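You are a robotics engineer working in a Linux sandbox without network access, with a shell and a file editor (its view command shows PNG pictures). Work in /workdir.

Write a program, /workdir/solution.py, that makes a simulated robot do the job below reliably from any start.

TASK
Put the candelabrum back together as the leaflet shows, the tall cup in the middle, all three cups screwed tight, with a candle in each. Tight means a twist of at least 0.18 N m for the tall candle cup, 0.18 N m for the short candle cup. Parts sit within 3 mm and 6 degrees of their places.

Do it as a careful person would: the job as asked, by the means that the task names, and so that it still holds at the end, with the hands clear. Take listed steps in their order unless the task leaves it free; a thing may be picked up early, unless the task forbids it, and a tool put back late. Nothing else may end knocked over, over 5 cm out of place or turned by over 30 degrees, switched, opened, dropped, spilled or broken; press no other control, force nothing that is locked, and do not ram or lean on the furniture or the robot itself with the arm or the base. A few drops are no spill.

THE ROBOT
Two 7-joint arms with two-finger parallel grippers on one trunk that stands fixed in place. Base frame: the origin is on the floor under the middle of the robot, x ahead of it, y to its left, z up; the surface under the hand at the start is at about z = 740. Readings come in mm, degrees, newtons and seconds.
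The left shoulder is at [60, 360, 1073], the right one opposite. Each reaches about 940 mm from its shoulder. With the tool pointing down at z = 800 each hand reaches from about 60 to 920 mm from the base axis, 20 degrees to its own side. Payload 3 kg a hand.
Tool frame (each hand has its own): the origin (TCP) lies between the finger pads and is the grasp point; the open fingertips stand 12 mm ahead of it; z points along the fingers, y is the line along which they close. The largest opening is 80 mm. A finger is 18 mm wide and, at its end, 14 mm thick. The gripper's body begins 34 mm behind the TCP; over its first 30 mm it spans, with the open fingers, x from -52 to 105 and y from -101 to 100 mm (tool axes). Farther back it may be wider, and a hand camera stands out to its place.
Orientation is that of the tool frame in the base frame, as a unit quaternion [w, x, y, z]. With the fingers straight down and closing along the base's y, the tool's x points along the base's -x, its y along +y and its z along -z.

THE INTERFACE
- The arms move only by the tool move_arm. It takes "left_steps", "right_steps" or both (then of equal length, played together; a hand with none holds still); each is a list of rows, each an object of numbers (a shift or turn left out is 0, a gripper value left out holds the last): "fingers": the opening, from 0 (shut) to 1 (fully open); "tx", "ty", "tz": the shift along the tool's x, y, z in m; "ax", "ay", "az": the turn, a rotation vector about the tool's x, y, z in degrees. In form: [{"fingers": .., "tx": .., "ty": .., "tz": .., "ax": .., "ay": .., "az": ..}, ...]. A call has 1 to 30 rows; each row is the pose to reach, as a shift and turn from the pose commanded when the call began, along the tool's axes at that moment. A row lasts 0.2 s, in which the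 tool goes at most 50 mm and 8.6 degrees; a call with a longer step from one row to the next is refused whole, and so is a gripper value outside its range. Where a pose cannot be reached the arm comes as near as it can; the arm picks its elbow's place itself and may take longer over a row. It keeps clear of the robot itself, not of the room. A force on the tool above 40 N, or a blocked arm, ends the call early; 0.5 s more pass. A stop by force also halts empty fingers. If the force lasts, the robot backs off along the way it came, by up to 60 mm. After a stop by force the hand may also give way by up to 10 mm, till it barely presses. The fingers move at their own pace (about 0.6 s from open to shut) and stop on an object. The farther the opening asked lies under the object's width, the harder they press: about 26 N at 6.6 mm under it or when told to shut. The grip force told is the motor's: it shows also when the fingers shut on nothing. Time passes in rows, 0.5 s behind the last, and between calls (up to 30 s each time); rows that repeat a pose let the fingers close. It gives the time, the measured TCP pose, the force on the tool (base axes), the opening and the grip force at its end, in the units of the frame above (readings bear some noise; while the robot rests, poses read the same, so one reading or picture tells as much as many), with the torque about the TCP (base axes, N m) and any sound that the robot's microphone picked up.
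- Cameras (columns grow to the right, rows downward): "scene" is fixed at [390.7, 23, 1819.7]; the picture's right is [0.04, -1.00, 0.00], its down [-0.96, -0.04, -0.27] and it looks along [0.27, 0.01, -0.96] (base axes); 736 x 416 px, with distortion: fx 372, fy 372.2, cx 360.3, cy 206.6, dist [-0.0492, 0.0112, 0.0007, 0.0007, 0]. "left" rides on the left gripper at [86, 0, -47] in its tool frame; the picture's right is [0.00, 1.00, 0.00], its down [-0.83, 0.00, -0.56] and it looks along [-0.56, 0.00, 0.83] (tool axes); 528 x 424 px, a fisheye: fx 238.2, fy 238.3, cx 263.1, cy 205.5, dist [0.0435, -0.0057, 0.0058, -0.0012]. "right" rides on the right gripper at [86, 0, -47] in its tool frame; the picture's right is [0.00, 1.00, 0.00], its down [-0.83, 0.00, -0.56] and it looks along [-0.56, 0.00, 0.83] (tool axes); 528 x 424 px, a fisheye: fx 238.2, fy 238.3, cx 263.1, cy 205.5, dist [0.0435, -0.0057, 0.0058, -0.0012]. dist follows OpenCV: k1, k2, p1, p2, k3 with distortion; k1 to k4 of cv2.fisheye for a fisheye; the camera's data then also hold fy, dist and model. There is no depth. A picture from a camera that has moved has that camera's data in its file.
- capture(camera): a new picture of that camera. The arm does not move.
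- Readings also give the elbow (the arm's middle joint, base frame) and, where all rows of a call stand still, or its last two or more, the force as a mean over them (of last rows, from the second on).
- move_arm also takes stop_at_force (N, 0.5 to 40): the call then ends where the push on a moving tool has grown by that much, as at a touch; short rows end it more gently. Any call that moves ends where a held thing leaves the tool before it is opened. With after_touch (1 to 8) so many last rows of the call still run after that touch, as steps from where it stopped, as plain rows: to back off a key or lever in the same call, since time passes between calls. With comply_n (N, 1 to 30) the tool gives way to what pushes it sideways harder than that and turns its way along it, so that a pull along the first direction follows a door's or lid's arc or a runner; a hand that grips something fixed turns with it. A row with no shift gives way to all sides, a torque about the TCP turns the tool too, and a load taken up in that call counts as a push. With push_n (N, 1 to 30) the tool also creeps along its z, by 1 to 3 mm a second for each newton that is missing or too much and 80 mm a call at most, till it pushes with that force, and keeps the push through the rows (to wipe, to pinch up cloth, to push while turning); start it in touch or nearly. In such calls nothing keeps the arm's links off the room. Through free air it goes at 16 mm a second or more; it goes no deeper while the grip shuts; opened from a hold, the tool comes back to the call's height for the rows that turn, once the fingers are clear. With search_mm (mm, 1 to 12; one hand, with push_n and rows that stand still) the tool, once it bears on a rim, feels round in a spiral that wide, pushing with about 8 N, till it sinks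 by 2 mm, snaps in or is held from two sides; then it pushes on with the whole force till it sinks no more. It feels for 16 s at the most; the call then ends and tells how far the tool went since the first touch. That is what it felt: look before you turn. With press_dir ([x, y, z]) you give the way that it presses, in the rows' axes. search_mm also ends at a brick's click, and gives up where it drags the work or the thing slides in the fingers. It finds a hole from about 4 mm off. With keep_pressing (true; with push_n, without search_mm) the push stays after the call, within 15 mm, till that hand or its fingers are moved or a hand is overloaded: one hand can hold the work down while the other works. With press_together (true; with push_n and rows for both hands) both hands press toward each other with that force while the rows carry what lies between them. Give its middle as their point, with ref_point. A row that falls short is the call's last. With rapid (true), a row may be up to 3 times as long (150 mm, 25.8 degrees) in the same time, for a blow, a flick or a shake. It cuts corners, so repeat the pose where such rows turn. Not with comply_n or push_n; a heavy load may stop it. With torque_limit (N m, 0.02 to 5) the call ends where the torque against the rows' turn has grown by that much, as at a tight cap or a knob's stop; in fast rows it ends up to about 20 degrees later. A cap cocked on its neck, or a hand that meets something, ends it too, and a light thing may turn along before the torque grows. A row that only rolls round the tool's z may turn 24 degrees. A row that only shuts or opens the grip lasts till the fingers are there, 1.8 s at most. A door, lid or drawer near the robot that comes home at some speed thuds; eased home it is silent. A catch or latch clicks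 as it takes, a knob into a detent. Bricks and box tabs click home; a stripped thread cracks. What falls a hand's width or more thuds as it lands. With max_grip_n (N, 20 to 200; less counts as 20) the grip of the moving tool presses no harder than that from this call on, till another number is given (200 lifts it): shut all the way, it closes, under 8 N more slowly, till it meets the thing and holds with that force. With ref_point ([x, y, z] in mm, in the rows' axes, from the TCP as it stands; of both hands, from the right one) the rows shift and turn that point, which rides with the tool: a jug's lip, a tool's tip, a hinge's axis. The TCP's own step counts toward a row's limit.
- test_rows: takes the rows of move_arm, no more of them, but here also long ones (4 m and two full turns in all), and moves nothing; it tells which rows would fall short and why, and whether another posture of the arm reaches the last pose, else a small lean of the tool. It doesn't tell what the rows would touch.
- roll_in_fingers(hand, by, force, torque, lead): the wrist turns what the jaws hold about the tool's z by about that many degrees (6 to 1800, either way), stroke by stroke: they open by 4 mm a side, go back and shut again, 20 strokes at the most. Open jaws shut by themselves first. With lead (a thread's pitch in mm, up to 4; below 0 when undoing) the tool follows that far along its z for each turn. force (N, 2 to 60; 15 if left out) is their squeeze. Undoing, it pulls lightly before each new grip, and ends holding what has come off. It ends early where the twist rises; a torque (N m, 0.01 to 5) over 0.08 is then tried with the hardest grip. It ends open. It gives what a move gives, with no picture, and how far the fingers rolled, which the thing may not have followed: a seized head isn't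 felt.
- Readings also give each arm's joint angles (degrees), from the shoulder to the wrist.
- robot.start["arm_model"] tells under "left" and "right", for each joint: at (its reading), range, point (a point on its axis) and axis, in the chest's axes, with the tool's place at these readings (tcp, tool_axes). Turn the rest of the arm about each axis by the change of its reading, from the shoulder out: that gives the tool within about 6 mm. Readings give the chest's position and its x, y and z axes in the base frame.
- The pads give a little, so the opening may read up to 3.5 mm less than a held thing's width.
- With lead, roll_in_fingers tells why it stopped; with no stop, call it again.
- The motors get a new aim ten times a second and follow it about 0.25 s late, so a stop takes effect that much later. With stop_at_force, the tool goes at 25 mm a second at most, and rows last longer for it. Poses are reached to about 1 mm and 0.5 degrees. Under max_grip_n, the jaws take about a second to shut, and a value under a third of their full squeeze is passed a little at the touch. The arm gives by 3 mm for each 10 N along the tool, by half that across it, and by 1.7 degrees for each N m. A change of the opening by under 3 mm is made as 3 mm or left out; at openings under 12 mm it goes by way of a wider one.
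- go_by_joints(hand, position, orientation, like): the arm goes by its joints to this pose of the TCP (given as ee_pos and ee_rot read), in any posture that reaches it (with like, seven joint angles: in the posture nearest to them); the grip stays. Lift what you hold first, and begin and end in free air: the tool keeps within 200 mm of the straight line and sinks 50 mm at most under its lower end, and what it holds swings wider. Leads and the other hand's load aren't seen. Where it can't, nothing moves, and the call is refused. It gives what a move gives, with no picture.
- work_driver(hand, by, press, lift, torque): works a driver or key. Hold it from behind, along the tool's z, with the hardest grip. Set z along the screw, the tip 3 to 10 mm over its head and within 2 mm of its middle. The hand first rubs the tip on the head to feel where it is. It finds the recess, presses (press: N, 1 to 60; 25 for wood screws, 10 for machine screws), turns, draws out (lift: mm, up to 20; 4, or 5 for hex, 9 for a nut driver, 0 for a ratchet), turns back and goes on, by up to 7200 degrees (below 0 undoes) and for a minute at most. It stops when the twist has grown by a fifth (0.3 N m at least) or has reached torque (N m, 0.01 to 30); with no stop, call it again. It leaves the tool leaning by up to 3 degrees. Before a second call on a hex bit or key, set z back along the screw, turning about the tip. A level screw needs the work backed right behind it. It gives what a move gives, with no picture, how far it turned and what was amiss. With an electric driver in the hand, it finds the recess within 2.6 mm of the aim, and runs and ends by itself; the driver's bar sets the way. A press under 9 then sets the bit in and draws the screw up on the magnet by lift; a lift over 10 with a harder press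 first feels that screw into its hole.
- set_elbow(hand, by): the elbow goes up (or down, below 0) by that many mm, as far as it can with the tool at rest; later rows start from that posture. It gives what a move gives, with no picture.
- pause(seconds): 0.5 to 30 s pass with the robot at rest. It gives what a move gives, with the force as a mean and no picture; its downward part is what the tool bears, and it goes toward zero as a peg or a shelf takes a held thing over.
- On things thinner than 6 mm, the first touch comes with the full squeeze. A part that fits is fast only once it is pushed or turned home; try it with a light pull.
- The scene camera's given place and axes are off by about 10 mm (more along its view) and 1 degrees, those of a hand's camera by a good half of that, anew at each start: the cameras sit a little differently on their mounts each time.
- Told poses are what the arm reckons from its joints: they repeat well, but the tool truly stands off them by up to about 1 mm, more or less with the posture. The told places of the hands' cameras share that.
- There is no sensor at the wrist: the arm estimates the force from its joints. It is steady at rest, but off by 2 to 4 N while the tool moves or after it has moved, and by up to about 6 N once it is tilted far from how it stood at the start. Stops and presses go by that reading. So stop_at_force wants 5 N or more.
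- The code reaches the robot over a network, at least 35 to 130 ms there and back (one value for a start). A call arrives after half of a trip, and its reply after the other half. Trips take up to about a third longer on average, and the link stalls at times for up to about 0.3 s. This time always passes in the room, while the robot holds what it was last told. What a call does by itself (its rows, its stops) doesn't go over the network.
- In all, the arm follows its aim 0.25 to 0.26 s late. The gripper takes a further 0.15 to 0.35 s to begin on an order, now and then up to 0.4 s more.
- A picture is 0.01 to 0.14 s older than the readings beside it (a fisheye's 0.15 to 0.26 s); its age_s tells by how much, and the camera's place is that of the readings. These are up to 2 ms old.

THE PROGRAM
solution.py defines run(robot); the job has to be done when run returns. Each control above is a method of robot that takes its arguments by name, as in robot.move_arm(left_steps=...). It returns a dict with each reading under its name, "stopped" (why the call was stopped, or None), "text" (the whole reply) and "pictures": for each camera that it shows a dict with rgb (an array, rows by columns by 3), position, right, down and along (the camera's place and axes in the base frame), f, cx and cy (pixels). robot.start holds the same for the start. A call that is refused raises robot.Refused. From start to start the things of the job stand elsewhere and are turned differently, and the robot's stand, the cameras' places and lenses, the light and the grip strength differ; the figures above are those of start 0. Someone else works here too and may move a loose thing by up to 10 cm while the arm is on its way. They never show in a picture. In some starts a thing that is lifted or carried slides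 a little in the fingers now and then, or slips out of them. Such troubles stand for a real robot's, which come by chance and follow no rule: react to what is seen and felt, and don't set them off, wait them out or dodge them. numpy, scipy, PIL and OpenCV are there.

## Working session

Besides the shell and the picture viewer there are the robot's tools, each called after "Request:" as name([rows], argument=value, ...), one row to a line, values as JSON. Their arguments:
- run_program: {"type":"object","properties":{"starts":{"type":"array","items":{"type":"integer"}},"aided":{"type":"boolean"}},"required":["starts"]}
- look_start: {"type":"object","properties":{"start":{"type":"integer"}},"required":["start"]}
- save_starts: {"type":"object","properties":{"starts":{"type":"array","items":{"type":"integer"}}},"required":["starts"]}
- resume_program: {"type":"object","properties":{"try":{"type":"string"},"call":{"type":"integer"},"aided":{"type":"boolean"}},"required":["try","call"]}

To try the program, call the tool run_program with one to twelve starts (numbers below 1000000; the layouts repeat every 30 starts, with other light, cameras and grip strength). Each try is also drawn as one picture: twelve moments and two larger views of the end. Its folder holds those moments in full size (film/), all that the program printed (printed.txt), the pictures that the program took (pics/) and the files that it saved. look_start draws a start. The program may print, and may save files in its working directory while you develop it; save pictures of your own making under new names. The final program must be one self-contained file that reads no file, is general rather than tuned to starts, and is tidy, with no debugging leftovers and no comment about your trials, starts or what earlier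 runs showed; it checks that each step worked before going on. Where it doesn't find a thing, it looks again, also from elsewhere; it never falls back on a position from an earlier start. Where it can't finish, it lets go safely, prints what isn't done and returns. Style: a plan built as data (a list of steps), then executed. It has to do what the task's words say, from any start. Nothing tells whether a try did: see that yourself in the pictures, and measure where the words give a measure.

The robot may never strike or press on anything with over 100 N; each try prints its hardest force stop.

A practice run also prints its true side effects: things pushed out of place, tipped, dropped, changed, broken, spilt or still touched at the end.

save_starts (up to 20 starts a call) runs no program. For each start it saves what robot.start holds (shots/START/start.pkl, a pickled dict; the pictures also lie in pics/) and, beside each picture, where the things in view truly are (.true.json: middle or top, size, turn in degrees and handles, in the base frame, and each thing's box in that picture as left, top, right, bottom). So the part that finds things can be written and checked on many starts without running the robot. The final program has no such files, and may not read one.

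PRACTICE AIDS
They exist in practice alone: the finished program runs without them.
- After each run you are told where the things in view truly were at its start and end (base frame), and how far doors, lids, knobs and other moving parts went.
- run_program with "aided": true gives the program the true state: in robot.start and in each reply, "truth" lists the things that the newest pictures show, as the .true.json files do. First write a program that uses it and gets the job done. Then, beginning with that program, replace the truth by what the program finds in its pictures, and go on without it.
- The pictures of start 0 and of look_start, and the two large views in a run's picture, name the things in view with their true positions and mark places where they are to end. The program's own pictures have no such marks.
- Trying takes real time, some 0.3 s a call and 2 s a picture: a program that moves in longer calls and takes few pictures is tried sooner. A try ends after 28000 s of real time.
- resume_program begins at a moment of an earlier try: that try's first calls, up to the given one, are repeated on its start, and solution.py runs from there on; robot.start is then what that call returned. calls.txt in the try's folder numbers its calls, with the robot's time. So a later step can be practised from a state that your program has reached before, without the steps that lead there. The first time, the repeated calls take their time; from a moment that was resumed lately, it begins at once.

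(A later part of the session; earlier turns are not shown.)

```bash
cd /workdir && cat src/c_vision.py src/d_room.py
```

```text
# ---------------------------------------------------------------- pictures

def finger_boxes(opening):
    """Both fingers as boxes (low corner, high corner) in the tool frame."""
    boxes = []
    for side in (1, -1):
        for half, inner, outer, back, front in ((9, 0, 14, -8, 12), (10, 4, 21, -20, -8),
                                                (11, 8, 27, -34, -20)):
            low, high = sorted((side * (opening / 2 + inner), side * (opening / 2 + outer)))
            boxes.append(((-half, low, back), (half, high, front)))
    return boxes


PALM_BOX = ((-24, -102, -92), (24, 102, -34))
MOUNT = np.array([86.0, 0.0, -47.0])        # where a camera is meant to sit in the tool frame


class Eye:
    """A hand camera's own errors: of its place on the mount and of its colours."""

    def __init__(self):
        self.fix = np.zeros(6)      # shift and turn, in the camera's axes
        self.tint = None            # the table's colour as this camera shows it
        self.sightings = []         # (view, mark, height, pixel), to calibrate on


class View:
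    """One picture of a hand camera."""

    def __init__(self, eye, picture, tool_pos, tool_rot, opening, load=None):
        self.eye, self.lens, self.load = eye, picture, load
        self.rgb = np.asarray(picture["rgb"], np.float32)
        self.told_pos = tool_pos + tool_rot @ MOUNT
        self.told_axes = np.array([picture[k] for k in ("right", "down", "along")], float).T
        self.tool_pos, self.tool_rot, self.opening = tool_pos, tool_rot, opening
        self.maps = {}

    def pose(self, fix=None):
        fix = self.eye.fix if fix is None else fix
        return self.told_pos + self.told_axes @ fix[:3], self.told_axes @ turn(fix[3:])

    def bend(self, angle):
        k, square = self.lens["dist"], angle * angle
        return angle * (1 + square * (k[0] + square * (k[1] + square * (k[2] + square * k[3]))))

    def project(self, points, fix=None):
        origin, axes = self.pose(fix)
        local = (np.asarray(points) - origin) @ axes
        off = np.hypot(local[..., 0], local[..., 1]) + 1e-9
        scale = self.bend(np.minimum(np.arctan2(off, local[..., 2]), 1.5)) / off
        return np.stack([self.lens["cx"] + self.lens["f"] * scale * local[..., 0],
                         self.lens["cy"] + self.lens["fy"] * scale * local[..., 1]], -1)

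    def rays(self, pixels):
        x = (pixels[..., 0] - self.lens["cx"]) / self.lens["f"]
        y = (pixels[..., 1] - self.lens["cy"]) / self.lens["fy"]
        off = np.hypot(x, y) + 1e-9
        angle = off
        for _ in range(5):
            angle = angle * off / self.bend(angle)
        local = np.stack([x / off * np.sin(angle), y / off * np.sin(angle), np.cos(angle)], -1)
        return local @ self.pose()[1].T

    def on_level(self, pixel, z):
        origin, ray = self.pose()[0], self.rays(np.asarray(pixel, float))
        return origin + ray * (z - origin[2]) / min(ray[2], -1e-3)

    def scale(self, point):
        """Pixels to the mm at this point."""
        return self.lens["f"] / np.linalg.norm(point - self.pose()[0])

    def usable(self):
        """Where the picture shows the room, and not the gripper, its load or the lens's rim."""
        if "usable" not in self.maps:
            rows, columns = self.rgb.shape[:2]
            pixels = np.dstack(np.meshgrid(np.arange(0.5, columns, 2), np.arange(0.5, rows, 2)))
            rays = self.rays(pixels)
            free = rays @ self.pose()[1][:, 2] > np.cos(1.03)
            origin = (self.pose()[0] - self.tool_pos) @ self.tool_rot
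            inverse = 1.0 / (rays @ self.tool_rot + 1e-9)
            for low, high in finger_boxes(self.opening) + [PALM_BOX]:
                a, b = (np.array(low) - origin) * inverse, (np.array(high) - origin) * inverse
                free &= np.minimum(a, b).max(-1).clip(0) > np.maximum(a, b).min(-1)
            free = cv2.erode(free.astype(np.uint8), disc(2), borderValue=0)
            free = cv2.resize(free, (columns, rows), interpolation=cv2.INTER_NEAREST)
            self.maps["usable"] = free & (1 - self.cover([self.load], 6)) if self.load else free
        return self.maps["usable"]

    def shows(self, points):
        return sample(self.usable(), self.project(points)) > 0

    def table_pixels(self):
        grid = np.mgrid[380:860:10, -300:520:10, TABLE:TABLE + 1].reshape(3, -1).T
        return self.project(grid[self.shows(grid)])

    def table_tint(self):
        logs = np.log(sample(self.rgb, self.table_pixels()) + 4)
        return np.median(logs - logs.mean(1, keepdims=True), 0)

    def tones(self):
        """Yellowness, greenness and brightness as log ratios; the table's hue is zero."""
        if "tones" not in self.maps:
            red, green, blue = cv2.split(np.log(cv2.GaussianBlur(self.rgb, (0, 0), 0.7) + 4)
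                                         - self.eye.tint.astype(np.float32))
            self.maps["tones"] = red - blue, green - (red + blue) / 2, (red + green + blue) / 3
        return self.maps["tones"]

    def warmth(self):
        """Yellowness with the part taken out that comes from shade; the table's is zero."""
        yellow, _, bright = self.tones()
        warm = yellow + 0.14 * bright
        return warm - np.median(sample(warm, self.table_pixels()))

    def likeness(self, stuff):
        """A map that drops by about 1 where a thing of this stuff ends."""
        if stuff not in self.maps:
            yellow, green, bright = self.tones()
            if stuff == "brass":
                glare = ramp(self.rgb[..., 0], 215, 245)
                like = np.maximum(ramp(yellow, 0.35, 0.8) * ramp(green + 0.15 * yellow, -0.12, 0.02), glare)
            elif stuff == "ruby":
                like = ramp(-green, 0.08, 0.3)
            elif stuff == "wax":
                like = np.where(yellow < 0.6, yellow.clip(-0.2, 0.4) / 0.2 + bright / 0.8, bright / 0.8)
            elif stuff == "marble":
                like = green.clip(-0.05, 0.2) / 0.1 + yellow.clip(-0.1, 0.2) / 0.3
            else:
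                like = -bright / 0.5 - yellow
            self.maps[stuff] = like.astype(np.float32)
        return self.maps[stuff]

    def colours(self):
        """Linear colours with the hue stressed, in which edges are pinned down."""
        if "colours" not in self.maps:
            red, green, blue = cv2.split(cv2.GaussianBlur(self.rgb, (0, 0), 0.6)
                                         * np.exp(-self.eye.tint).astype(np.float32))
            self.maps["colours"] = cv2.merge([red - blue, 1.5 * (green - (red + blue) / 2),
                                              (red + green + blue) / 6])
        return self.maps["colours"]

    def patches(self, stuff):
        """A mask of what may be a part of this stuff."""
        if (stuff, "patches") not in self.maps:
            self.maps[stuff, "patches"] = ndimage.binary_fill_holes(self.specks(stuff)).astype(np.uint8)
        return self.maps[stuff, "patches"] * self.usable()

    def specks(self, stuff):
        yellow, green, _ = self.tones()
        if stuff == "wax":
            yellow = cv2.GaussianBlur(yellow, (0, 0), 1.0)
            width = int(16 * self.scale(self.on_level((self.lens["cx"], 120), TABLE + 50))) + 3
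            strong = cv2.dilate((yellow > 0.55).astype(np.uint8), disc(3))
            mask = (cv2.morphologyEx(yellow, cv2.MORPH_TOPHAT, disc(width)) > 0.11) & (strong == 0)
            return opened(mask, 2)
        if stuff == "marble":
            mask = opened((cv2.GaussianBlur(green, (0, 0), 2.0) > 0.045) & (yellow < 0.3), 2)
            return cv2.morphologyEx(mask.astype(np.uint8), cv2.MORPH_CLOSE, disc(7)) > 0
        return self.likeness(stuff) > 0.5

    def votes(self, stuff, hidden):
        """A map with 1 where this stuff shows, -1 where something else does and 0 where it can't be told."""
        return np.where(self.specks(stuff), 1, -1) * self.usable() * (hidden == 0)

    def cover(self, parts, grow=0):
        """A mask of where these parts show."""
        mask = np.zeros(self.rgb.shape[:2], np.uint8)
        for part in parts:
            draw(mask, [self.project(part.at(piece)) for piece in part.kind.slices])
        return cv2.dilate(mask, disc(grow)) if grow else mask


def sample(image, pixels):
    """The image at these pixels; zero outside it."""
    flat = np.ascontiguousarray(pixels, np.float32).reshape(-1, 2)
    if not len(flat):
        return np.zeros(pixels.shape[:-1] + image.shape[2:], image.dtype)
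    padded = np.resize(flat, (-(-len(flat) // 256), 256, 2))
    values = cv2.remap(image, padded, None, cv2.INTER_LINEAR).reshape(-1, *image.shape[2:])
    return values[:len(flat)].reshape(pixels.shape[:-1] + image.shape[2:])


def draw(mask, pieces):
    for pixels in pieces:
        cv2.fillConvexPoly(mask, cv2.convexHull(np.round(pixels * 16).astype(np.int32)), 1, shift=4)


# ---------------------------------------------------------------- fitting outlines

def outline(view, part):
    """Points on the part that bound it in this view, with their outward normals in the picture."""
    points = part.at(part.kind.points)
    pixels = view.project(points)
    corner = pixels.min(0) - 3
    size = pixels.max(0) + 3 - corner
    zoom = float(np.clip(400 / size.max(), 2, 8))
    mask = np.zeros(np.ceil(size[::-1] * zoom).astype(int), np.uint8)
    cuts = np.cumsum([len(piece) for piece in part.kind.slices])[:-1]
    draw(mask, np.split((pixels - corner) * zoom, cuts))
    line = max(cv2.findContours(mask, cv2.RETR_EXTERNAL, cv2.CHAIN_APPROX_NONE)[0], key=len)
    line = ndimage.gaussian_filter1d(line[:, 0] / zoom + corner, 0.5 * zoom, axis=0, mode="wrap")
    way = np.roll(line, -int(zoom), 0) - np.roll(line, int(zoom), 0)
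    every = max(int(1.5 * zoom), len(line) // 160)
    line, way = line[::every], way[::every]
    normals = way[:, ::-1] * (-1, 1) / (np.linalg.norm(way, axis=1, keepdims=True) + 1e-9)
    origin = view.pose()[0]
    nearest = np.linalg.norm(line[:, None] - pixels[None, ::2], axis=2).argmin(1) * 2
    depth = np.linalg.norm(points[nearest] - origin, axis=1, keepdims=True)
    return origin + view.rays(line) * depth, normals


def hole_outline(view, part):
    radius, height = part.kind.hole
    points = part.at(ring(radius, (0, 0, height)))
    pixels = view.project(points)
    way = np.roll(pixels, -1, 0) - np.roll(pixels, 1, 0)
    normals = way[:, ::-1] * (-1, 1) / (np.linalg.norm(way, axis=1, keepdims=True) + 1e-9)
    return points, normals * np.sign(((pixels - pixels.mean(0)) * normals).sum())


def find_edges(view, stuff, pixels, normals, reach):
    """How far out along each normal the stuff's edge lies, and how clear it is (0 to 1)."""
    steps = np.arange(-reach - 1.5, reach + 1.6, 0.5)
    spots = pixels[:, None] + normals[:, None] * steps[:, None]
    colours = sample(view.colours(), spots)
    sharp = np.linalg.norm(colours[:, 4:-2] - colours[:, 2:-4], axis=2)
    if stuff == "steel":
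        clear = ramp(np.linalg.norm(colours[:, 6:] - colours[:, :-6], axis=2), 2, 12)
    else:
        like = sample(view.likeness(stuff), spots)
        clear = ramp(like[:, :-6] - like[:, 6:], 0.1, 0.7)
    steps = steps[3:-3]
    merit = clear * sharp
    best = (merit * np.exp(-0.7 * (steps / reach) ** 2)).argmax(1)
    near = np.abs(steps - steps[best, None]) < 1.1
    weights = near * merit ** 2 + 1e-9
    return (weights * steps).sum(1) / weights.sum(1), clear[np.arange(len(best)), best]


def measure(view, part, reach, hidden=None):
    """Outline points, normals, edge offsets and clearness for what this view shows of the part."""
    lines = [(part.kind.stuff, *outline(view, part))]
    if part.kind.hole and (part.state != "fitted" or part.kind in CUPS):
        toward = view.pose()[0] - part.middle
        facing = part.rot[:, 2] @ toward / np.linalg.norm(toward)
        if facing * part.kind.hole[0] * view.scale(part.middle) > 3.0:
            lines.append(("hole", *hole_outline(view, part)))
    found = []
    for stuff, points, normals in lines:
        pixels = view.project(points)
        keep = sample(view.usable(), pixels) > 0
        if hidden is not None and stuff != "hole":
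            keep &= sample(hidden, pixels + normals) == 0
        found.append((points[keep], normals[keep],
                      *find_edges(view, stuff, pixels[keep], normals[keep], reach)))
    return [np.concatenate(column) for column in zip(*found)]


def shifts(*ways, doubt=30.0):
    """Freedoms of a fit: (shift and turn for one unit, how many units it may be off)."""
    return [(np.r_[way, 0, 0, 0], doubt) for way in ways]


def turns(*axes, doubt=30.0):
    return [(np.r_[0, 0, 0, axis], doubt) for axis in axes]


def on_table(part):
    """The freedoms of a part that rests on the table."""
    round_from_above = abs(part.rot[2, 2]) > 0.9 and not part.kind.extra
    return shifts((1, 0, 0), (0, 1, 0)) + ([] if round_from_above else turns(UP))


def fit(part, views, freedoms=None, reaches=(8, 4, 2), hidden=None):
    """Moves a copy of the part till its outline lies on the pictures' edges.

    Returns the copy and the share of its visible outline that the pictures bear out.
    """
    freedoms = freedoms or on_table(part)
    ways = np.array([way for way, _ in freedoms], float)
    stiffness = np.diag([doubt ** -2.0 for _, doubt in freedoms])
    hidden = hidden or {}
    moved = np.zeros(len(ways))
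    for reach in reaches:
        slopes, offsets, weights = [], [], []
        for view in views:
            points, normals, offset, clear = measure(view, part, reach, hidden.get(view))
            flows = ways[:, None, :3] + np.cross(np.radians(ways[:, None, 3:]), points - part.middle)
            change = (view.project(points + 0.1 * flows) - view.project(points)) / 0.1
            slopes.append((change * normals).sum(2).T)
            offsets.append(offset)
            weights.append(clear)
        slopes, offsets, weights = map(np.concatenate, (slopes, offsets, weights))
        if len(offsets) < 12:
            return part, 0.0
        step = np.zeros(len(ways))
        for spread in reach * np.array([1.0, 0.6, 0.4, 0.3, 0.3]):
            trust = weights / (1 + ((offsets - slopes @ step) / spread) ** 2) ** 2
            step = np.linalg.solve(slopes.T @ (trust[:, None] * slopes) + stiffness,
                                   slopes.T @ (trust * offsets) - stiffness @ moved)
        moved += step
        shift, spin = step @ ways[:, :3], turn(step @ ways[:, 3:])
        part = replace(part, pos=part.middle + shift + spin @ (part.pos - part.middle),
                       rot=spin @ part.rot)
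    return part, float(np.mean(weights * np.exp(-((offsets - slopes @ step) / 1.2) ** 2)))


def blobs(view, stuff, known=()):
    """Patches of this stuff that no known part explains.

    Each is (middle pixel, area in pixels, the two pixels at the ends of its long axis).
    """
    mask = view.patches(stuff) & (1 - view.cover(known, 2))
    count, labels, stats, middles = cv2.connectedComponentsWithStats(mask)
    found = []
    for index in range(1, count):
        if stats[index, cv2.CC_STAT_AREA] >= 40:
            pixels = np.argwhere(labels == index)[:, ::-1] - middles[index]
            spread, axes = np.linalg.eigh(pixels.T @ pixels / len(pixels))
            half = axes[:, 1] * np.sqrt(spread[1])
            found.append((middles[index], len(pixels), (middles[index] - half, middles[index] + half)))
    return found


def seeing(views, part):
    """The views that show the part well."""
    points = part.at(part.kind.points[::7])
    return [view for view in views if view.shows(points).mean() > 0.8
            and view.pose()[0][2] - part.middle[2] > 0.6 * apart(view.pose()[0], part.middle)]


def candidates(lost, views, known):
    """Poses in which these lost parts of one kind may rest in the views, as (support, part)."""
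    kind, tilts = lost[0].kind, {tilt for part in lost for tilt in part.tilts}
    guesses = [(1.0, replace(part)) for part in lost if not part.tumbled]
    for view in views:
        for middle, area, ends in blobs(view, kind.stuff, known):
            for tilt in tilts:
                z = resting(kind, (0, 0), 0, tilt).middle[2]
                place = view.on_level(middle, z)
                if not (280 < place[0] < 1050 and -480 < place[1] < 750):
                    continue
                yaw = yaw_of(view.on_level(ends[1], z) - view.on_level(ends[0], z))
                for way in ((yaw, yaw + 180) if 0 < tilt < 180 else (yaw if kind.extra else 0,)):
                    part = resting(kind, place, way, tilt)
                    misfit = abs(np.log(area / (view.cover([part]).sum() + 1.0)))
                    if misfit < 0.75:
                        guesses.append((misfit, part))
    tried, found = [], []
    hidden = {view: view.cover(known, 1) for view in views}
    for _, part in sorted(guesses, key=lambda guess: guess[0]):
        if any(apart(part.middle, other.middle) < 0.4 * kind.radius + 4
               and part.rot[:, 2] @ other.rot[:, 2] > 0.9 for other in tried):
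            continue
        tried.append(part)
        good = seeing(views, part)
        if len(good) >= min(2, len(views)):
            part, support = fit(part, good, reaches=(12, 6, 3, 2) if kind is BASE else (6, 3, 2),
                                hidden=hidden)
            found.append((support, part))
            tried.append(part)
    return found


# ---------------------------------------------------------------- calibrating

def calibrate(eye, free_heights=False):
    """Finds the camera's true place on the hand from marks that it saw from several poses."""
    sightings = eye.sightings
    marks = {mark: index for index, mark in enumerate({s[1]: 0 for s in sightings})}
    which = np.array([marks[s[1]] for s in sightings])
    heights = np.array([s[2] for s in sightings])
    pixels = np.array([s[3] for s in sightings])
    groups = {view: np.array([s[0] is view for s in sightings]) for view, *_ in sightings}
    places = np.array([view.on_level(pixel, z) for view, _, z, pixel in sightings])
    doubts = np.array([np.hypot(0.3, 0.3 * s[0].scale(p)) for s, p in zip(sightings, places)])
    first = np.array([places[which == index].mean(0) for index in range(len(marks))])
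    first[:, 2] = 0.0

    def errors(values):
        fix, spots = values[:6], values[6:].reshape(-1, 3)
        points = spots[which] + heights[:, None] * UP
        seen = np.empty_like(pixels)
        for view, group in groups.items():
            seen[group] = view.project(points[group], fix)
        return np.r_[((seen - pixels) / doubts[:, None]).ravel(), fix / (8, 8, 8, 1, 1, 1),
                     spots[:, 2] / (6.0 if free_heights else 0.2)]

    eye.fix = least_squares(errors, np.r_[eye.fix, first.ravel()], loss="cauchy", f_scale=2.0,
                            max_nfev=25).x[:6]
    for view in groups:
        view.maps.pop("usable", None)


def calibrate_roughly(eye, views):
    """A first calibration on the middles of small brass patches."""
    marks = []
    for view in views:
        for middle, area, _ in blobs(view, "brass"):
            place = view.on_level(middle, TABLE + 12)
            size = np.sqrt(area) / view.scale(place)
            whole = view.shows(place + ring(0.8 * size, (0, 0, 0), count=12)).all()
            if whole and 14 < size < 60:
                mark = next((m for m in marks if apart(m[0][0], place) < 22), None)
                if mark is None:
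                    marks.append([(place, view, middle)])
                else:
                    mark.append((place, view, middle))
    eye.sightings = [(view, index, TABLE + 12, pixel) for index, mark in enumerate(marks)
                     if len(mark) >= 3 for _, view, pixel in mark]
    if len(eye.sightings) >= 9:
        calibrate(eye, free_heights=True)
    eye.sightings = []


def note_sighting(view, part, hidden):
    """Keeps the pixel at which this view shows the part, for calibrating."""
    seen, support = fit(part, [view], reaches=(4, 2, 2), hidden={view: hidden})
    if support > 0.6:
        view.eye.sightings.append((view, (part, part.moves), seen.middle[2], view.project(seen.middle)))


# ---------------------------------------------------------------- the room

class Room:
    """What stands on and around the table besides the parts, as maps of the distance to it."""
    CELL, CORNER, SIZE = 2.5, np.array([200.0, -600.0]), (400, 580)
    LOW_HEIGHT = 32.0           # of racks and trays
    LEAN = 0.42                 # how far a propped-up leaflet recedes for each mm of height

    def __init__(self, views, parts):
        x, y = np.indices(self.SIZE) * self.CELL + self.CORNER[:, None, None]
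        cells = np.dstack([x, y, np.full(self.SIZE, TABLE)])
        seen, bare, bright = np.zeros((3, *self.SIZE))
        for view in views:
            pixels = view.project(cells)
            yellow, green, warm = (sample(cv2.GaussianBlur(tone, (0, 0), 1.0), pixels)
                                   for tone in (*view.tones()[:2], view.warmth()))
            rays = cells - view.pose()[0]
            steep = ramp(-rays[..., 2] / np.linalg.norm(rays, axis=2), 0.35, 0.7)
            weight = steep * sample(view.usable() & (1 - view.cover(parts, 3)), pixels)
            seen += weight
            bare += weight * ((warm < 0.1) & (np.abs(green) < 0.06))
            bright += weight * (yellow > 0.5)
        to_part = np.min([np.hypot(x - cx, y - cy) - radius for part in parts
                          for cx, cy, radius, _ in columns(part)], 0)
        labels, _ = ndimage.label(opened((bare > 0.3 * seen) | ((seen < 0.5) & (to_part < 30)), 2))
        table = labels == np.bincount(labels[labels > 0]).argmax()
        coloured = cv2.dilate(opened(~table & (bright > 0.6 * seen), 3).astype(np.uint8), disc(4)) > 0
        labels, _ = ndimage.label(opened(~table & ~coloured, 5) & (x > 370))
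        large = np.bincount(labels.ravel()) * self.CELL ** 2 > 120 ** 2
        tall = ndimage.binary_fill_holes(large[labels] & (labels > 0))
        self.wall = float(np.median(np.where(table, y, 0).max(1)[(x[:, 0] > 420) & (x[:, 0] < 800)]))
        self.masks = opened(~table & ~tall, 5) & (x > 370), tall & (y < self.wall - 25), ~table
        self.low, self.leaning, self.edge = (
            ndimage.distance_transform_edt(~mask).astype(np.float32) * self.CELL for mask in self.masks)

    def lookup(self, distances, points):
        index = np.round((points[..., :2] - self.CORNER) / self.CELL).astype(int)
        return distances[index[..., 0].clip(0, self.SIZE[0] - 1), index[..., 1].clip(0, self.SIZE[1] - 1)]

    def distance(self, points):
        height = points[..., 2] - TABLE
        low = np.hypot(self.lookup(self.low, points), (height - self.LOW_HEIGHT).clip(0))
        drawn_back = points - self.LEAN * height[..., None] * np.array([1.0, 0.0, 0.0])
        return np.minimum(np.minimum(low, 0.9 * self.lookup(self.leaning, drawn_back)),
                          self.wall - points[..., 1])


def columns(part):
    """Upright cylinders (x, y, radius, top) that enclose the part."""
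    kind = part.kind
    if abs(part.rot[2, 2]) < 0.9 and not kind.extra:
        heights = np.linspace(0.3 * kind.radius, kind.height - 0.3 * kind.radius, 6)
        spine = part.at(heights[:, None] * UP)
        return np.c_[spine[:, :2], np.full(6, kind.radius + 1), spine[:, 2] + kind.radius]
    found = []
    for piece in kind.slices:
        points = part.at(piece)
        middle = points[:, :2].mean(0)
        found.append([*middle, np.linalg.norm(points[:, :2] - middle, axis=1).max(), points[:, 2].max()])
    return np.array(found)
```

```bash
cd /workdir && cat src/e_arm.py src/f_hand.py src/g_bench.py
```

```text
# ---------------------------------------------------------------- the arms
# A pose is (x, y, z, yaw, pitch): the fingers close along a level line, and lean toward yaw by
# pitch. Yaw isn't wrapped, so it also tells which way the wrist is wound.

def tool_axes(poses):
    yaw, pitch = np.radians(poses[..., 3:4]), np.radians(poses[..., 4:5])
    ahead = np.concatenate([np.cos(yaw), np.sin(yaw), 0 * yaw], -1)
    return np.stack([-np.cos(pitch) * ahead - np.sin(pitch) * UP, np.cross(UP, ahead),
                     np.sin(pitch) * ahead - np.cos(pitch) * UP], -1)


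def raised(pose, by):
    return pose + np.array([0.0, 0.0, by, 0.0, 0.0])


def between(waypoints, step=14.0, spin=7.0):
    """Poses along the straight legs through these waypoints, without the first."""
    legs = []
    for a, b in zip(waypoints, waypoints[1:]):
        count = max(np.linalg.norm(b[:3] - a[:3]) / step, np.linalg.norm(b[3:] - a[3:]) / spin, 1)
        legs.append(np.linspace(a, b, int(np.ceil(count)) + 1)[1:])
    return np.vstack(legs)


def finger_balls(opening):
    """Balls (x, y, z, radius with a margin) that cover the fingers, in the tool frame."""
    return np.array([(x, side * (opening / 2 + out), z, 5.5) for side in (1, -1) for x in (-6, 0, 6)
                     for out, z in ((3, 9), (11, 9), (11, 0), (17, -10), (23, -22), (23, -30))])


PALM_BALLS = np.array(
    [(x, y, -45, 17) for x in (-13, 0, 13) for y in np.linspace(-90, 90, 13)]
    + [(0, y, z, 31) for y in np.linspace(-78, 78, 7) for z in (-68, -95)]
    + [(-43, y, z, 14) for y in (-8, 8) for z in (-49, -61, -73)]
    + [(45, 0, -77, 14), (60, 0, -70, 14), (90, 0, -54, 25)]
    + [(0, y, -128, 40) for y in (-62, 62)] + [(0, 0, z, 58) for z in (-130, -170, -210, -250)], float)


class Arm:
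    """The kinematics of one arm."""

    def __init__(self, name, start):
        model, chest = start["arm_model"][name], np.array(start["chest axes"], float)
        self.inward = -1.0 if name == "left" else 1.0
        self.first = np.array(model["at"], float)
        self.points = np.array(start["chest position"]) + np.array(model["point"]) @ chest
        self.axes = np.array(model["axis"]) @ chest
        self.axes /= np.linalg.norm(self.axes, axis=1, keepdims=True)
        self.tcp = np.array(start[name + "_ee_pos"], float)
        self.rot = matrix_of(start[name + "_ee_rot"])
        self.shoulder = self.points[0]
        self.limits = np.array(model["range"], float) + (6, -6)
        self.limits[3] = 41, 172
        self.limits[4] = -70, 70

    def chain(self, angles):
        """Points on the joints' axes, these axes, the TCP and the tool's axes, for many postures."""
        rot, shift = np.eye(3), np.zeros((len(angles), 3))
        points, axes = [], []
        for point, axis, angle in zip(self.points, self.axes, np.radians(angles - self.first).T):
            points.append(rot @ point + shift)
            cross = np.cross(np.eye(3), axis)
            rot = rot @ (np.eye(3) + np.sin(angle)[:, None, None] * cross
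                         + (1 - np.cos(angle))[:, None, None] * (cross @ cross))
            axes.append(rot @ axis)
            shift = points[-1] - rot @ point
        return np.stack(points, 1), np.stack(axes, 1), rot @ self.tcp + shift, rot @ self.rot

    def improve(self, angles, poses, locked=()):
        """The least change of the joints toward these poses, and what they missed them by."""
        points, axes, tcp, rot = self.chain(angles)
        miss = np.c_[poses[:, :3] - tcp, 150 * np.cross(rot, tool_axes(poses), axis=1).sum(2)]
        slopes = np.concatenate([np.cross(axes, tcp[:, None] - points), 300 * axes], 2)
        slopes[:, list(locked)] = 0.0
        step = np.linalg.solve(slopes @ slopes.transpose(0, 2, 1) + 30 * np.eye(7),
                               slopes @ miss[..., None])[..., 0]
        step /= np.maximum(1, np.abs(step).max(1, keepdims=True) / 0.35)
        return angles + np.degrees(step), np.linalg.norm(miss, axis=1)

    def solve(self, poses):
        """The usual postures for these poses, and which of them the arm reaches with room to spare.

        In them the elbow is up, and the upper arm never points outward.
        """
        flange = poses[:, :3] - 207 * tool_axes(poses)[..., 2] - self.shoulder
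        bearing = np.degrees(np.arctan2(flange[:, 1], flange[:, 0]))
        angles = np.tile([0.0, 10.0, 0.0, 115.0, 0.0, 55.0, 0.0], (len(poses), 1))
        angles[:, 0] = (bearing * self.inward).clip(3) * self.inward * np.sign(self.axes[0, 2])
        angles[:, 6] = (poses[:, 3] - bearing) * np.sign(self.axes[6, 2])
        for _ in range(16):
            angles, miss = self.improve(angles, poses, locked=[0])
            angles[:, 3] = angles[:, 3].clip(33, 178)
        within = (angles > self.limits[:, 0]) & (angles < self.limits[:, 1])
        return angles, within.all(1) & (miss < 1.5)

    def follow(self, angles, pose):
        """The posture that the robot itself takes for a pose close by; it drifts from the usual one."""
        for _ in range(2):
            angles = self.improve(angles[None], pose[None])[0][0]
        return angles

    def has_drifted(self, angles, usual):
        """Whether the elbow is far from its usual place, or sticks out to the side more than usual."""
        now, meant = self.chain(np.array([angles, usual]))[0][:, 3] - self.shoulder
        return np.linalg.norm(now - meant) > 70 or -self.inward * now[1] > max(48, 12 - self.inward * meant[1])

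    def link_balls(self, angles):
        """Balls that cover the wrist, the forearm and the elbow in these postures."""
        points, axes, tcp, rot = self.chain(angles)
        wrist, elbow = points[:, 5], points[:, 3]
        back = axes[:, 4] * np.sign(((elbow - wrist) * axes[:, 4]).sum(1, keepdims=True))
        side = axes[:, 5] * self.inward * np.sign(self.axes[5, 1])
        middles = [(wrist + tcp - 207 * rot[..., 2]) / 2] + [
            wrist + along * back + out * side
            for along, out in ((0, 0), (0, 72), (65, 80), (130, 72), (195, 40), (260, 0), (340, 0))]
        middles += [elbow + 58 * axes[:, 3], elbow - 58 * axes[:, 3]]
        radii = np.tile([68.0, 72, 76, 72, 70, 75, 80, 85, 62, 62], (len(angles), 1))
        return np.dstack([np.stack(middles, 1), radii])

    def within_reach(self, pose):
        """The pose, shifted level if the arm would have to stretch or fold up for it."""
        flange = pose[:3] - 207 * tool_axes(pose)[:, 2] - self.shoulder
        out = np.hypot(*flange[:2])
        wanted = np.clip(out, 340 if flange[2] < 170 else 290, 84 + np.sqrt(700 ** 2 - flange[2] ** 2))
        return pose + np.r_[flange[:2] / out * (wanted - out), 0, 0, 0]


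def distance_to(cylinders, points):
    """How far each point is from the nearest of these upright cylinders."""
    nearest = np.full(points.shape[:-1], 500.0)
    for x, y, radius, top in cylinders:
        aside = np.hypot(points[..., 0] - x, points[..., 1] - y) - radius
        nearest = np.minimum(nearest, np.hypot(aside.clip(0), (points[..., 2] - top).clip(0)))
    return nearest


SPARE = 16.0                    # how much wider than a part the fingers open for it


class Hand:
    """One arm with its gripper and camera."""

    def __init__(self, robot, reading, name):
        self.robot, self.reading, self.name = robot, reading, name
        self.arm, self.eye = Arm(name, robot.start), Eye()
        self.held = None            # the part in the fingers
        self.hold = None            # a copy of that part, placed in the tool frame

    @property
    def pos(self):
        return np.array(self.reading[self.name + "_ee_pos"], float)

    @property
    def rot(self):
        return matrix_of(self.reading[self.name + "_ee_rot"])

    @property
    def angles(self):
        return np.array(self.reading[self.name + "_joint angles"], float)

    @property
    def opening(self):
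        return float(self.reading[self.name + "_gripper_width"])

    @property
    def pose(self):
        rot = self.rot
        yaw = yaw_of(np.cross(rot[:, 1], UP))
        wound = yaw_of(self.pos - self.arm.shoulder) + self.angles[6] * np.sign(self.arm.axes[6, 2])
        pitch = np.degrees(np.arctan2(rot[:, 2] @ heading(yaw), -rot[2, 2]))
        return np.r_[self.pos, wound + wrap(yaw - wound), pitch]

    def call(self, control, **arguments):
        """Runs one of the robot's controls; tells why it stopped, if it did."""
        try:
            self.reading.update(getattr(self.robot, control)(**arguments))
        except self.robot.Refused as refusal:
            raise Upset(f"the robot refused: {refusal}") from refusal
        if self.held and self.opening < 0.4 * self.held.kind.width:
            raise Dropped(self.let_slip())
        return self.reading["stopped"]

    def rows(self, rows, **options):
        return self.call("move_arm", **{self.name + "_steps": rows}, **options)

    def move(self, *waypoints, pace=36.0, opening=None, **options):
        """Goes along straight legs, so many mm to a row; tells why it stopped, if it did."""
        poses = between([self.pose, *np.repeat(waypoints, 2, axis=0)], pace, 7.5)
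        fingers = {} if opening is None else {"fingers": min(1.0, opening / 80)}
        for batch in np.array_split(poses, -(-len(poses) // 26)):
            steps = np.c_[(batch[:, :3] - self.pos) @ self.rot / 1000, turn_of(self.rot.T @ tool_axes(batch))]
            stop = self.rows([dict(zip(("tx", "ty", "tz", "ax", "ay", "az"), step), **fingers)
                              for step in steps.tolist()], **options)
            if stop:
                return stop
        return None

    def go(self, *waypoints, **options):
        """A move through free air."""
        stop = self.move(*waypoints, **options)
        if stop:
            raise Upset(f"the {self.name} hand was stopped on its way: {stop}")

    def lower(self, pose, force, pace=4.0):
        """Goes slowly toward the pose till it touches something; tells how far it fell short."""
        self.move(pose, pace=pace, stop_at_force=force)
        return self.pos[2] - pose[2]

    def take_posture(self, angles):
        """Swings the elbow round while the tool stays where it is."""
        stop = self.call("go_by_joints", hand=self.name, position=self.pos.tolist(),
                         orientation=list(self.reading[self.name + "_ee_rot"]), like=angles.tolist())
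        if stop:
            raise Upset(f"the {self.name} arm was stopped: {stop}")

    def grip(self, opening):
        self.rows([{"fingers": float(min(1.0, opening / 80))}])

    def look(self):
        picture = self.robot.capture(camera=self.name)["pictures"][self.name]
        return View(self.eye, picture, self.pos, self.rot, self.opening, self.held and self.carried())

    def carried(self):
        """The held part where it is now."""
        return replace(self.hold, pos=self.pos + self.rot @ self.hold.pos, rot=self.rot @ self.hold.rot)

    def let_slip(self):
        """Notes that the held part is gone from the fingers; returns it."""
        part, self.held, self.hold = self.held, None, None
        below = resting(part.kind, self.pos)
        part.pos, part.rot, part.state, part.tumbled = below.pos, below.rot, "lost", True
        return part

    def release(self):
        """Opens the fingers; returns the part that they held."""
        part, carried = self.held, self.carried()
        self.held = self.hold = None
        part.pos, part.rot, part.state = carried.pos, carried.rot, "loose"
        part.moves += 1
        self.grip(part.kind.width + SPARE)
        return part


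def hold_of(part, pose):
    """The part in the tool frame once the fingers have shut on it at this pose, and centred it."""
    axes = tool_axes(pose)
    hold = replace(part, pos=(part.pos - pose[:3]) @ axes, rot=axes.T @ part.rot, state="held")
    hold.pos[1] -= hold.at((0, 0, part.kind.grip))[1]
    return hold


# ---------------------------------------------------------------- getting about

PARKED = {"left": np.array([370.0, 400.0, 1100.0, 0.0, 0.0]),
          "right": np.array([380.0, -480.0, 1100.0, 0.0, 0.0])}
YAWS = np.arange(-270, 271, 15)
HALF_TURNS = np.arange(-360, 361, 180)


def grasp_pose(part, yaw, pitch):
    pose = np.array([0.0, 0.0, 0.0, yaw, pitch])
    axes = tool_axes(pose)
    pose[:3] = part.at((0, 0, part.kind.grip)) - (5 if part.rot[2, 2] > 0.9 else 6.5) * axes[:, 2]
    pose[2] = max(pose[2], part.span[0] + 1.5 - 12 * axes[2, 2] + 9 * abs(axes[2, 0]))
    return pose


def grasp_poses(part, pitch):
    if part.kind is ARM:
        yaws = yaw_of(part.rot[:, 0]) + np.add.outer(HALF_TURNS, (0, -12, 12, -24, 24)).ravel()
    else:
        yaws = YAWS if part.rot[2, 2] > 0.9 else yaw_of(part.rot[:, 2]) + HALF_TURNS
    return np.array([grasp_pose(part, yaw, pitch) for yaw in yaws])


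def hover_over(part):
    """How far over the grasp the fingers are clear of the part, and the camera has it in view."""
    return max(40.0, part.span[1] + 25 - part.at((0, 0, part.kind.grip))[2])


def upright_pitch(hold):
    """The pitch at which the held part stands upright."""
    return float(np.degrees(np.arctan2(-hold.rot[0, 2], -hold.rot[2, 2])))


def held_at(hold, foot, yaw):
    """The pose that brings the held part, upright, with its foot to this point."""
    pose = np.array([0.0, 0.0, 0.0, yaw, upright_pitch(hold)])
    pose[:3] = foot - tool_axes(pose) @ hold.pos
    return pose


class Bench:
    """What is known of the table, and how the hands get about over it."""

    def __init__(self, robot):
        reading = dict(robot.start)
        self.left, self.right = self.hands = [Hand(robot, reading, name) for name in HANDS]
        self.parts = []
        self.room = None

    def other(self, hand):
        return self.right if hand is self.left else self.left

    def standing(self, but=None):
        """All parts that no hand holds."""
        return [part for part in self.parts if part.state != "held" and part is not but]

    def clearance(self, hand, poses, opening, parts, hold=None, target=None):
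        """The room left around the hand, its load and its arm at each pose; -100 if out of reach.

        The target is a part that only the fingers may touch.
        """
        angles, reached = hand.arm.solve(poses)
        gaps = np.full(len(poses), -100.0)
        if not reached.any():
            return gaps
        poses, links = poses[reached], hand.arm.link_balls(angles[reached])
        tips = finger_balls(opening)
        if hold is not None:
            points = hold.at(hold.kind.points[::5])
            tips = np.vstack([tips, np.c_[points, np.full(len(points), 3.0)]])
        balls = np.vstack([tips, PALM_BALLS])
        middles = poses[:, None, :3] + balls[:, :3] @ tool_axes(poses).transpose(0, 2, 1)
        middles = np.concatenate([middles, links[..., :3]], 1)
        distance = distance_to([c for part in parts for c in columns(part)], middles)
        if self.room:
            distance = np.minimum(distance, self.room.distance(middles))
        body = distance[:, len(tips):]
        np.minimum(body, middles[:, len(tips):, 2] - TABLE, out=body)
        idle = self.other(hand)
        parked = PARKED[idle.name]
        for *middle, radius in [(*raised(parked, 70)[:3], 125),
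                                *idle.arm.link_balls(idle.arm.solve(parked[None])[0])[0]]:
            np.minimum(body, np.linalg.norm(middles[:, len(tips):] - middle, axis=2) - radius, out=body)
        if target is not None:
            palm = slice(len(tips), len(balls))
            to_target = cKDTree(target.at(target.kind.points)).query(middles[:, palm])[0]
            distance[:, palm][to_target < balls[palm, 3] - 2] = 0.0
        gaps[reached] = (distance - np.r_[balls[:, 3], links[0, :, 3]]).min(1)
        return gaps

    def easiest(self, hand, poses, lift, opening, parts, **others):
        """Of these poses, one that has room on the way down to it and needs little turning.

        Returns it with the least clearance on that way, or (None, 0).
        """
        if not len(poses):
            return None, 0.0
        ways = np.vstack([raised(poses, lift * share) for share in (0.0, 0.4, 1.0)])
        gaps = self.clearance(hand, ways, opening, parts, **others).reshape(3, -1).min(0)
        turning = (np.abs(poses[:, 3] - hand.pose[3])
                   + 0.5 * np.abs(poses[:, 3] - yaw_of(poses[0, :3] - hand.arm.shoulder)))
        best = np.where(gaps > 1, np.minimum(gaps, 18) - turning / 22, -np.inf).argmax()
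        return (poses[best], gaps[best]) if gaps[best] > 1 else (None, 0.0)

    def routes(self, hand, start, goal):
        """Ways from start to goal: up, across and down, some with a halt to turn the wrist."""
        if apart(start, goal) < 25:
            yield [goal]
        shoulder = hand.arm.shoulder
        in_front = shoulder + 480 * heading(20 * hand.arm.inward)
        lowest = TABLE + 100 + (hand.hold.at(hand.hold.kind.points)[:, 2].max() if hand.held else 0)
        for height in np.arange(max(start[2], goal[2], lowest), 1135, 30):
            ends = [hand.arm.within_reach(raised(pose, height - pose[2])) for pose in (start, goal)]
            yield [*ends, goal]
            for halt in ((start + goal) / 2, in_front):
                halts = [hand.arm.within_reach(np.r_[
                    halt[:2], height, end[3] + yaw_of(halt[:3] - shoulder) - yaw_of(end[:3] - shoulder), end[4]])
                    for end in ends]
                yield [ends[0], *halts, ends[1], goal]

    def find_route(self, hand, goal, opening):
        start, parts = hand.pose, self.standing()
        at_ends = self.clearance(hand, np.array([start, goal]), opening, parts, hand.hold)
        best, best_score = None, -np.inf
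        for route in self.routes(hand, start, goal):
            poses = between([start, *route])
            if 25 - 0.25 * len(poses) < best_score:
                continue
            gaps = self.clearance(hand, poses, opening, parts, hand.hold)
            off = [np.linalg.norm((poses - end) * (1, 1, 0, 1.5, 1.5), axis=1) for end in (start, goal)]
            if at_ends[0] == -100:
                gaps[(gaps == -100) & (np.linalg.norm(poses - start, axis=1) < 60)] = 25
            excused = np.max([(25 - max(gap, 0)) * ramp(d, 70, 10) for gap, d in zip(at_ends, off)], 0)
            score = min(25, (gaps + excused.clip(0)).min()) - 0.25 * len(poses)
            if gaps.min() >= max(min(0, *at_ends) - 1, -20) and score > best_score:
                best, best_score = route, score
        return best

    def travel(self, hand, goal, opening=None):
        """Goes to the goal by a free route, the other hand parked."""
        idle = self.other(hand)
        if goal is not PARKED[hand.name] and apart(idle.pos, PARKED[idle.name]) > 30:
            self.travel(idle, PARKED[idle.name])
        width = max(hand.opening, opening or 0)
        route = self.find_route(hand, goal, width)
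        if route is None:
            raise NoWay(f"there is no free way for the {hand.name} hand")
        options = dict(pace=34.0 if hand.held else 42.0, opening=opening)
        ahead, angles = [], hand.angles
        for start, corner in zip([hand.pose, *route], route):
            poses = between([start, corner])
            gaps = self.clearance(hand, poses, width, self.standing(), hand.hold)
            for pose, usual, gap in zip(poses, hand.arm.solve(poses)[0], gaps):
                angles = hand.arm.follow(angles, pose)
                if gap > 15 and hand.arm.has_drifted(angles, usual):
                    hand.go(*ahead, pose, **options)
                    hand.take_posture(usual)
                    ahead, angles = [], usual
            ahead.append(corner)
        hand.go(*ahead, **options)
```

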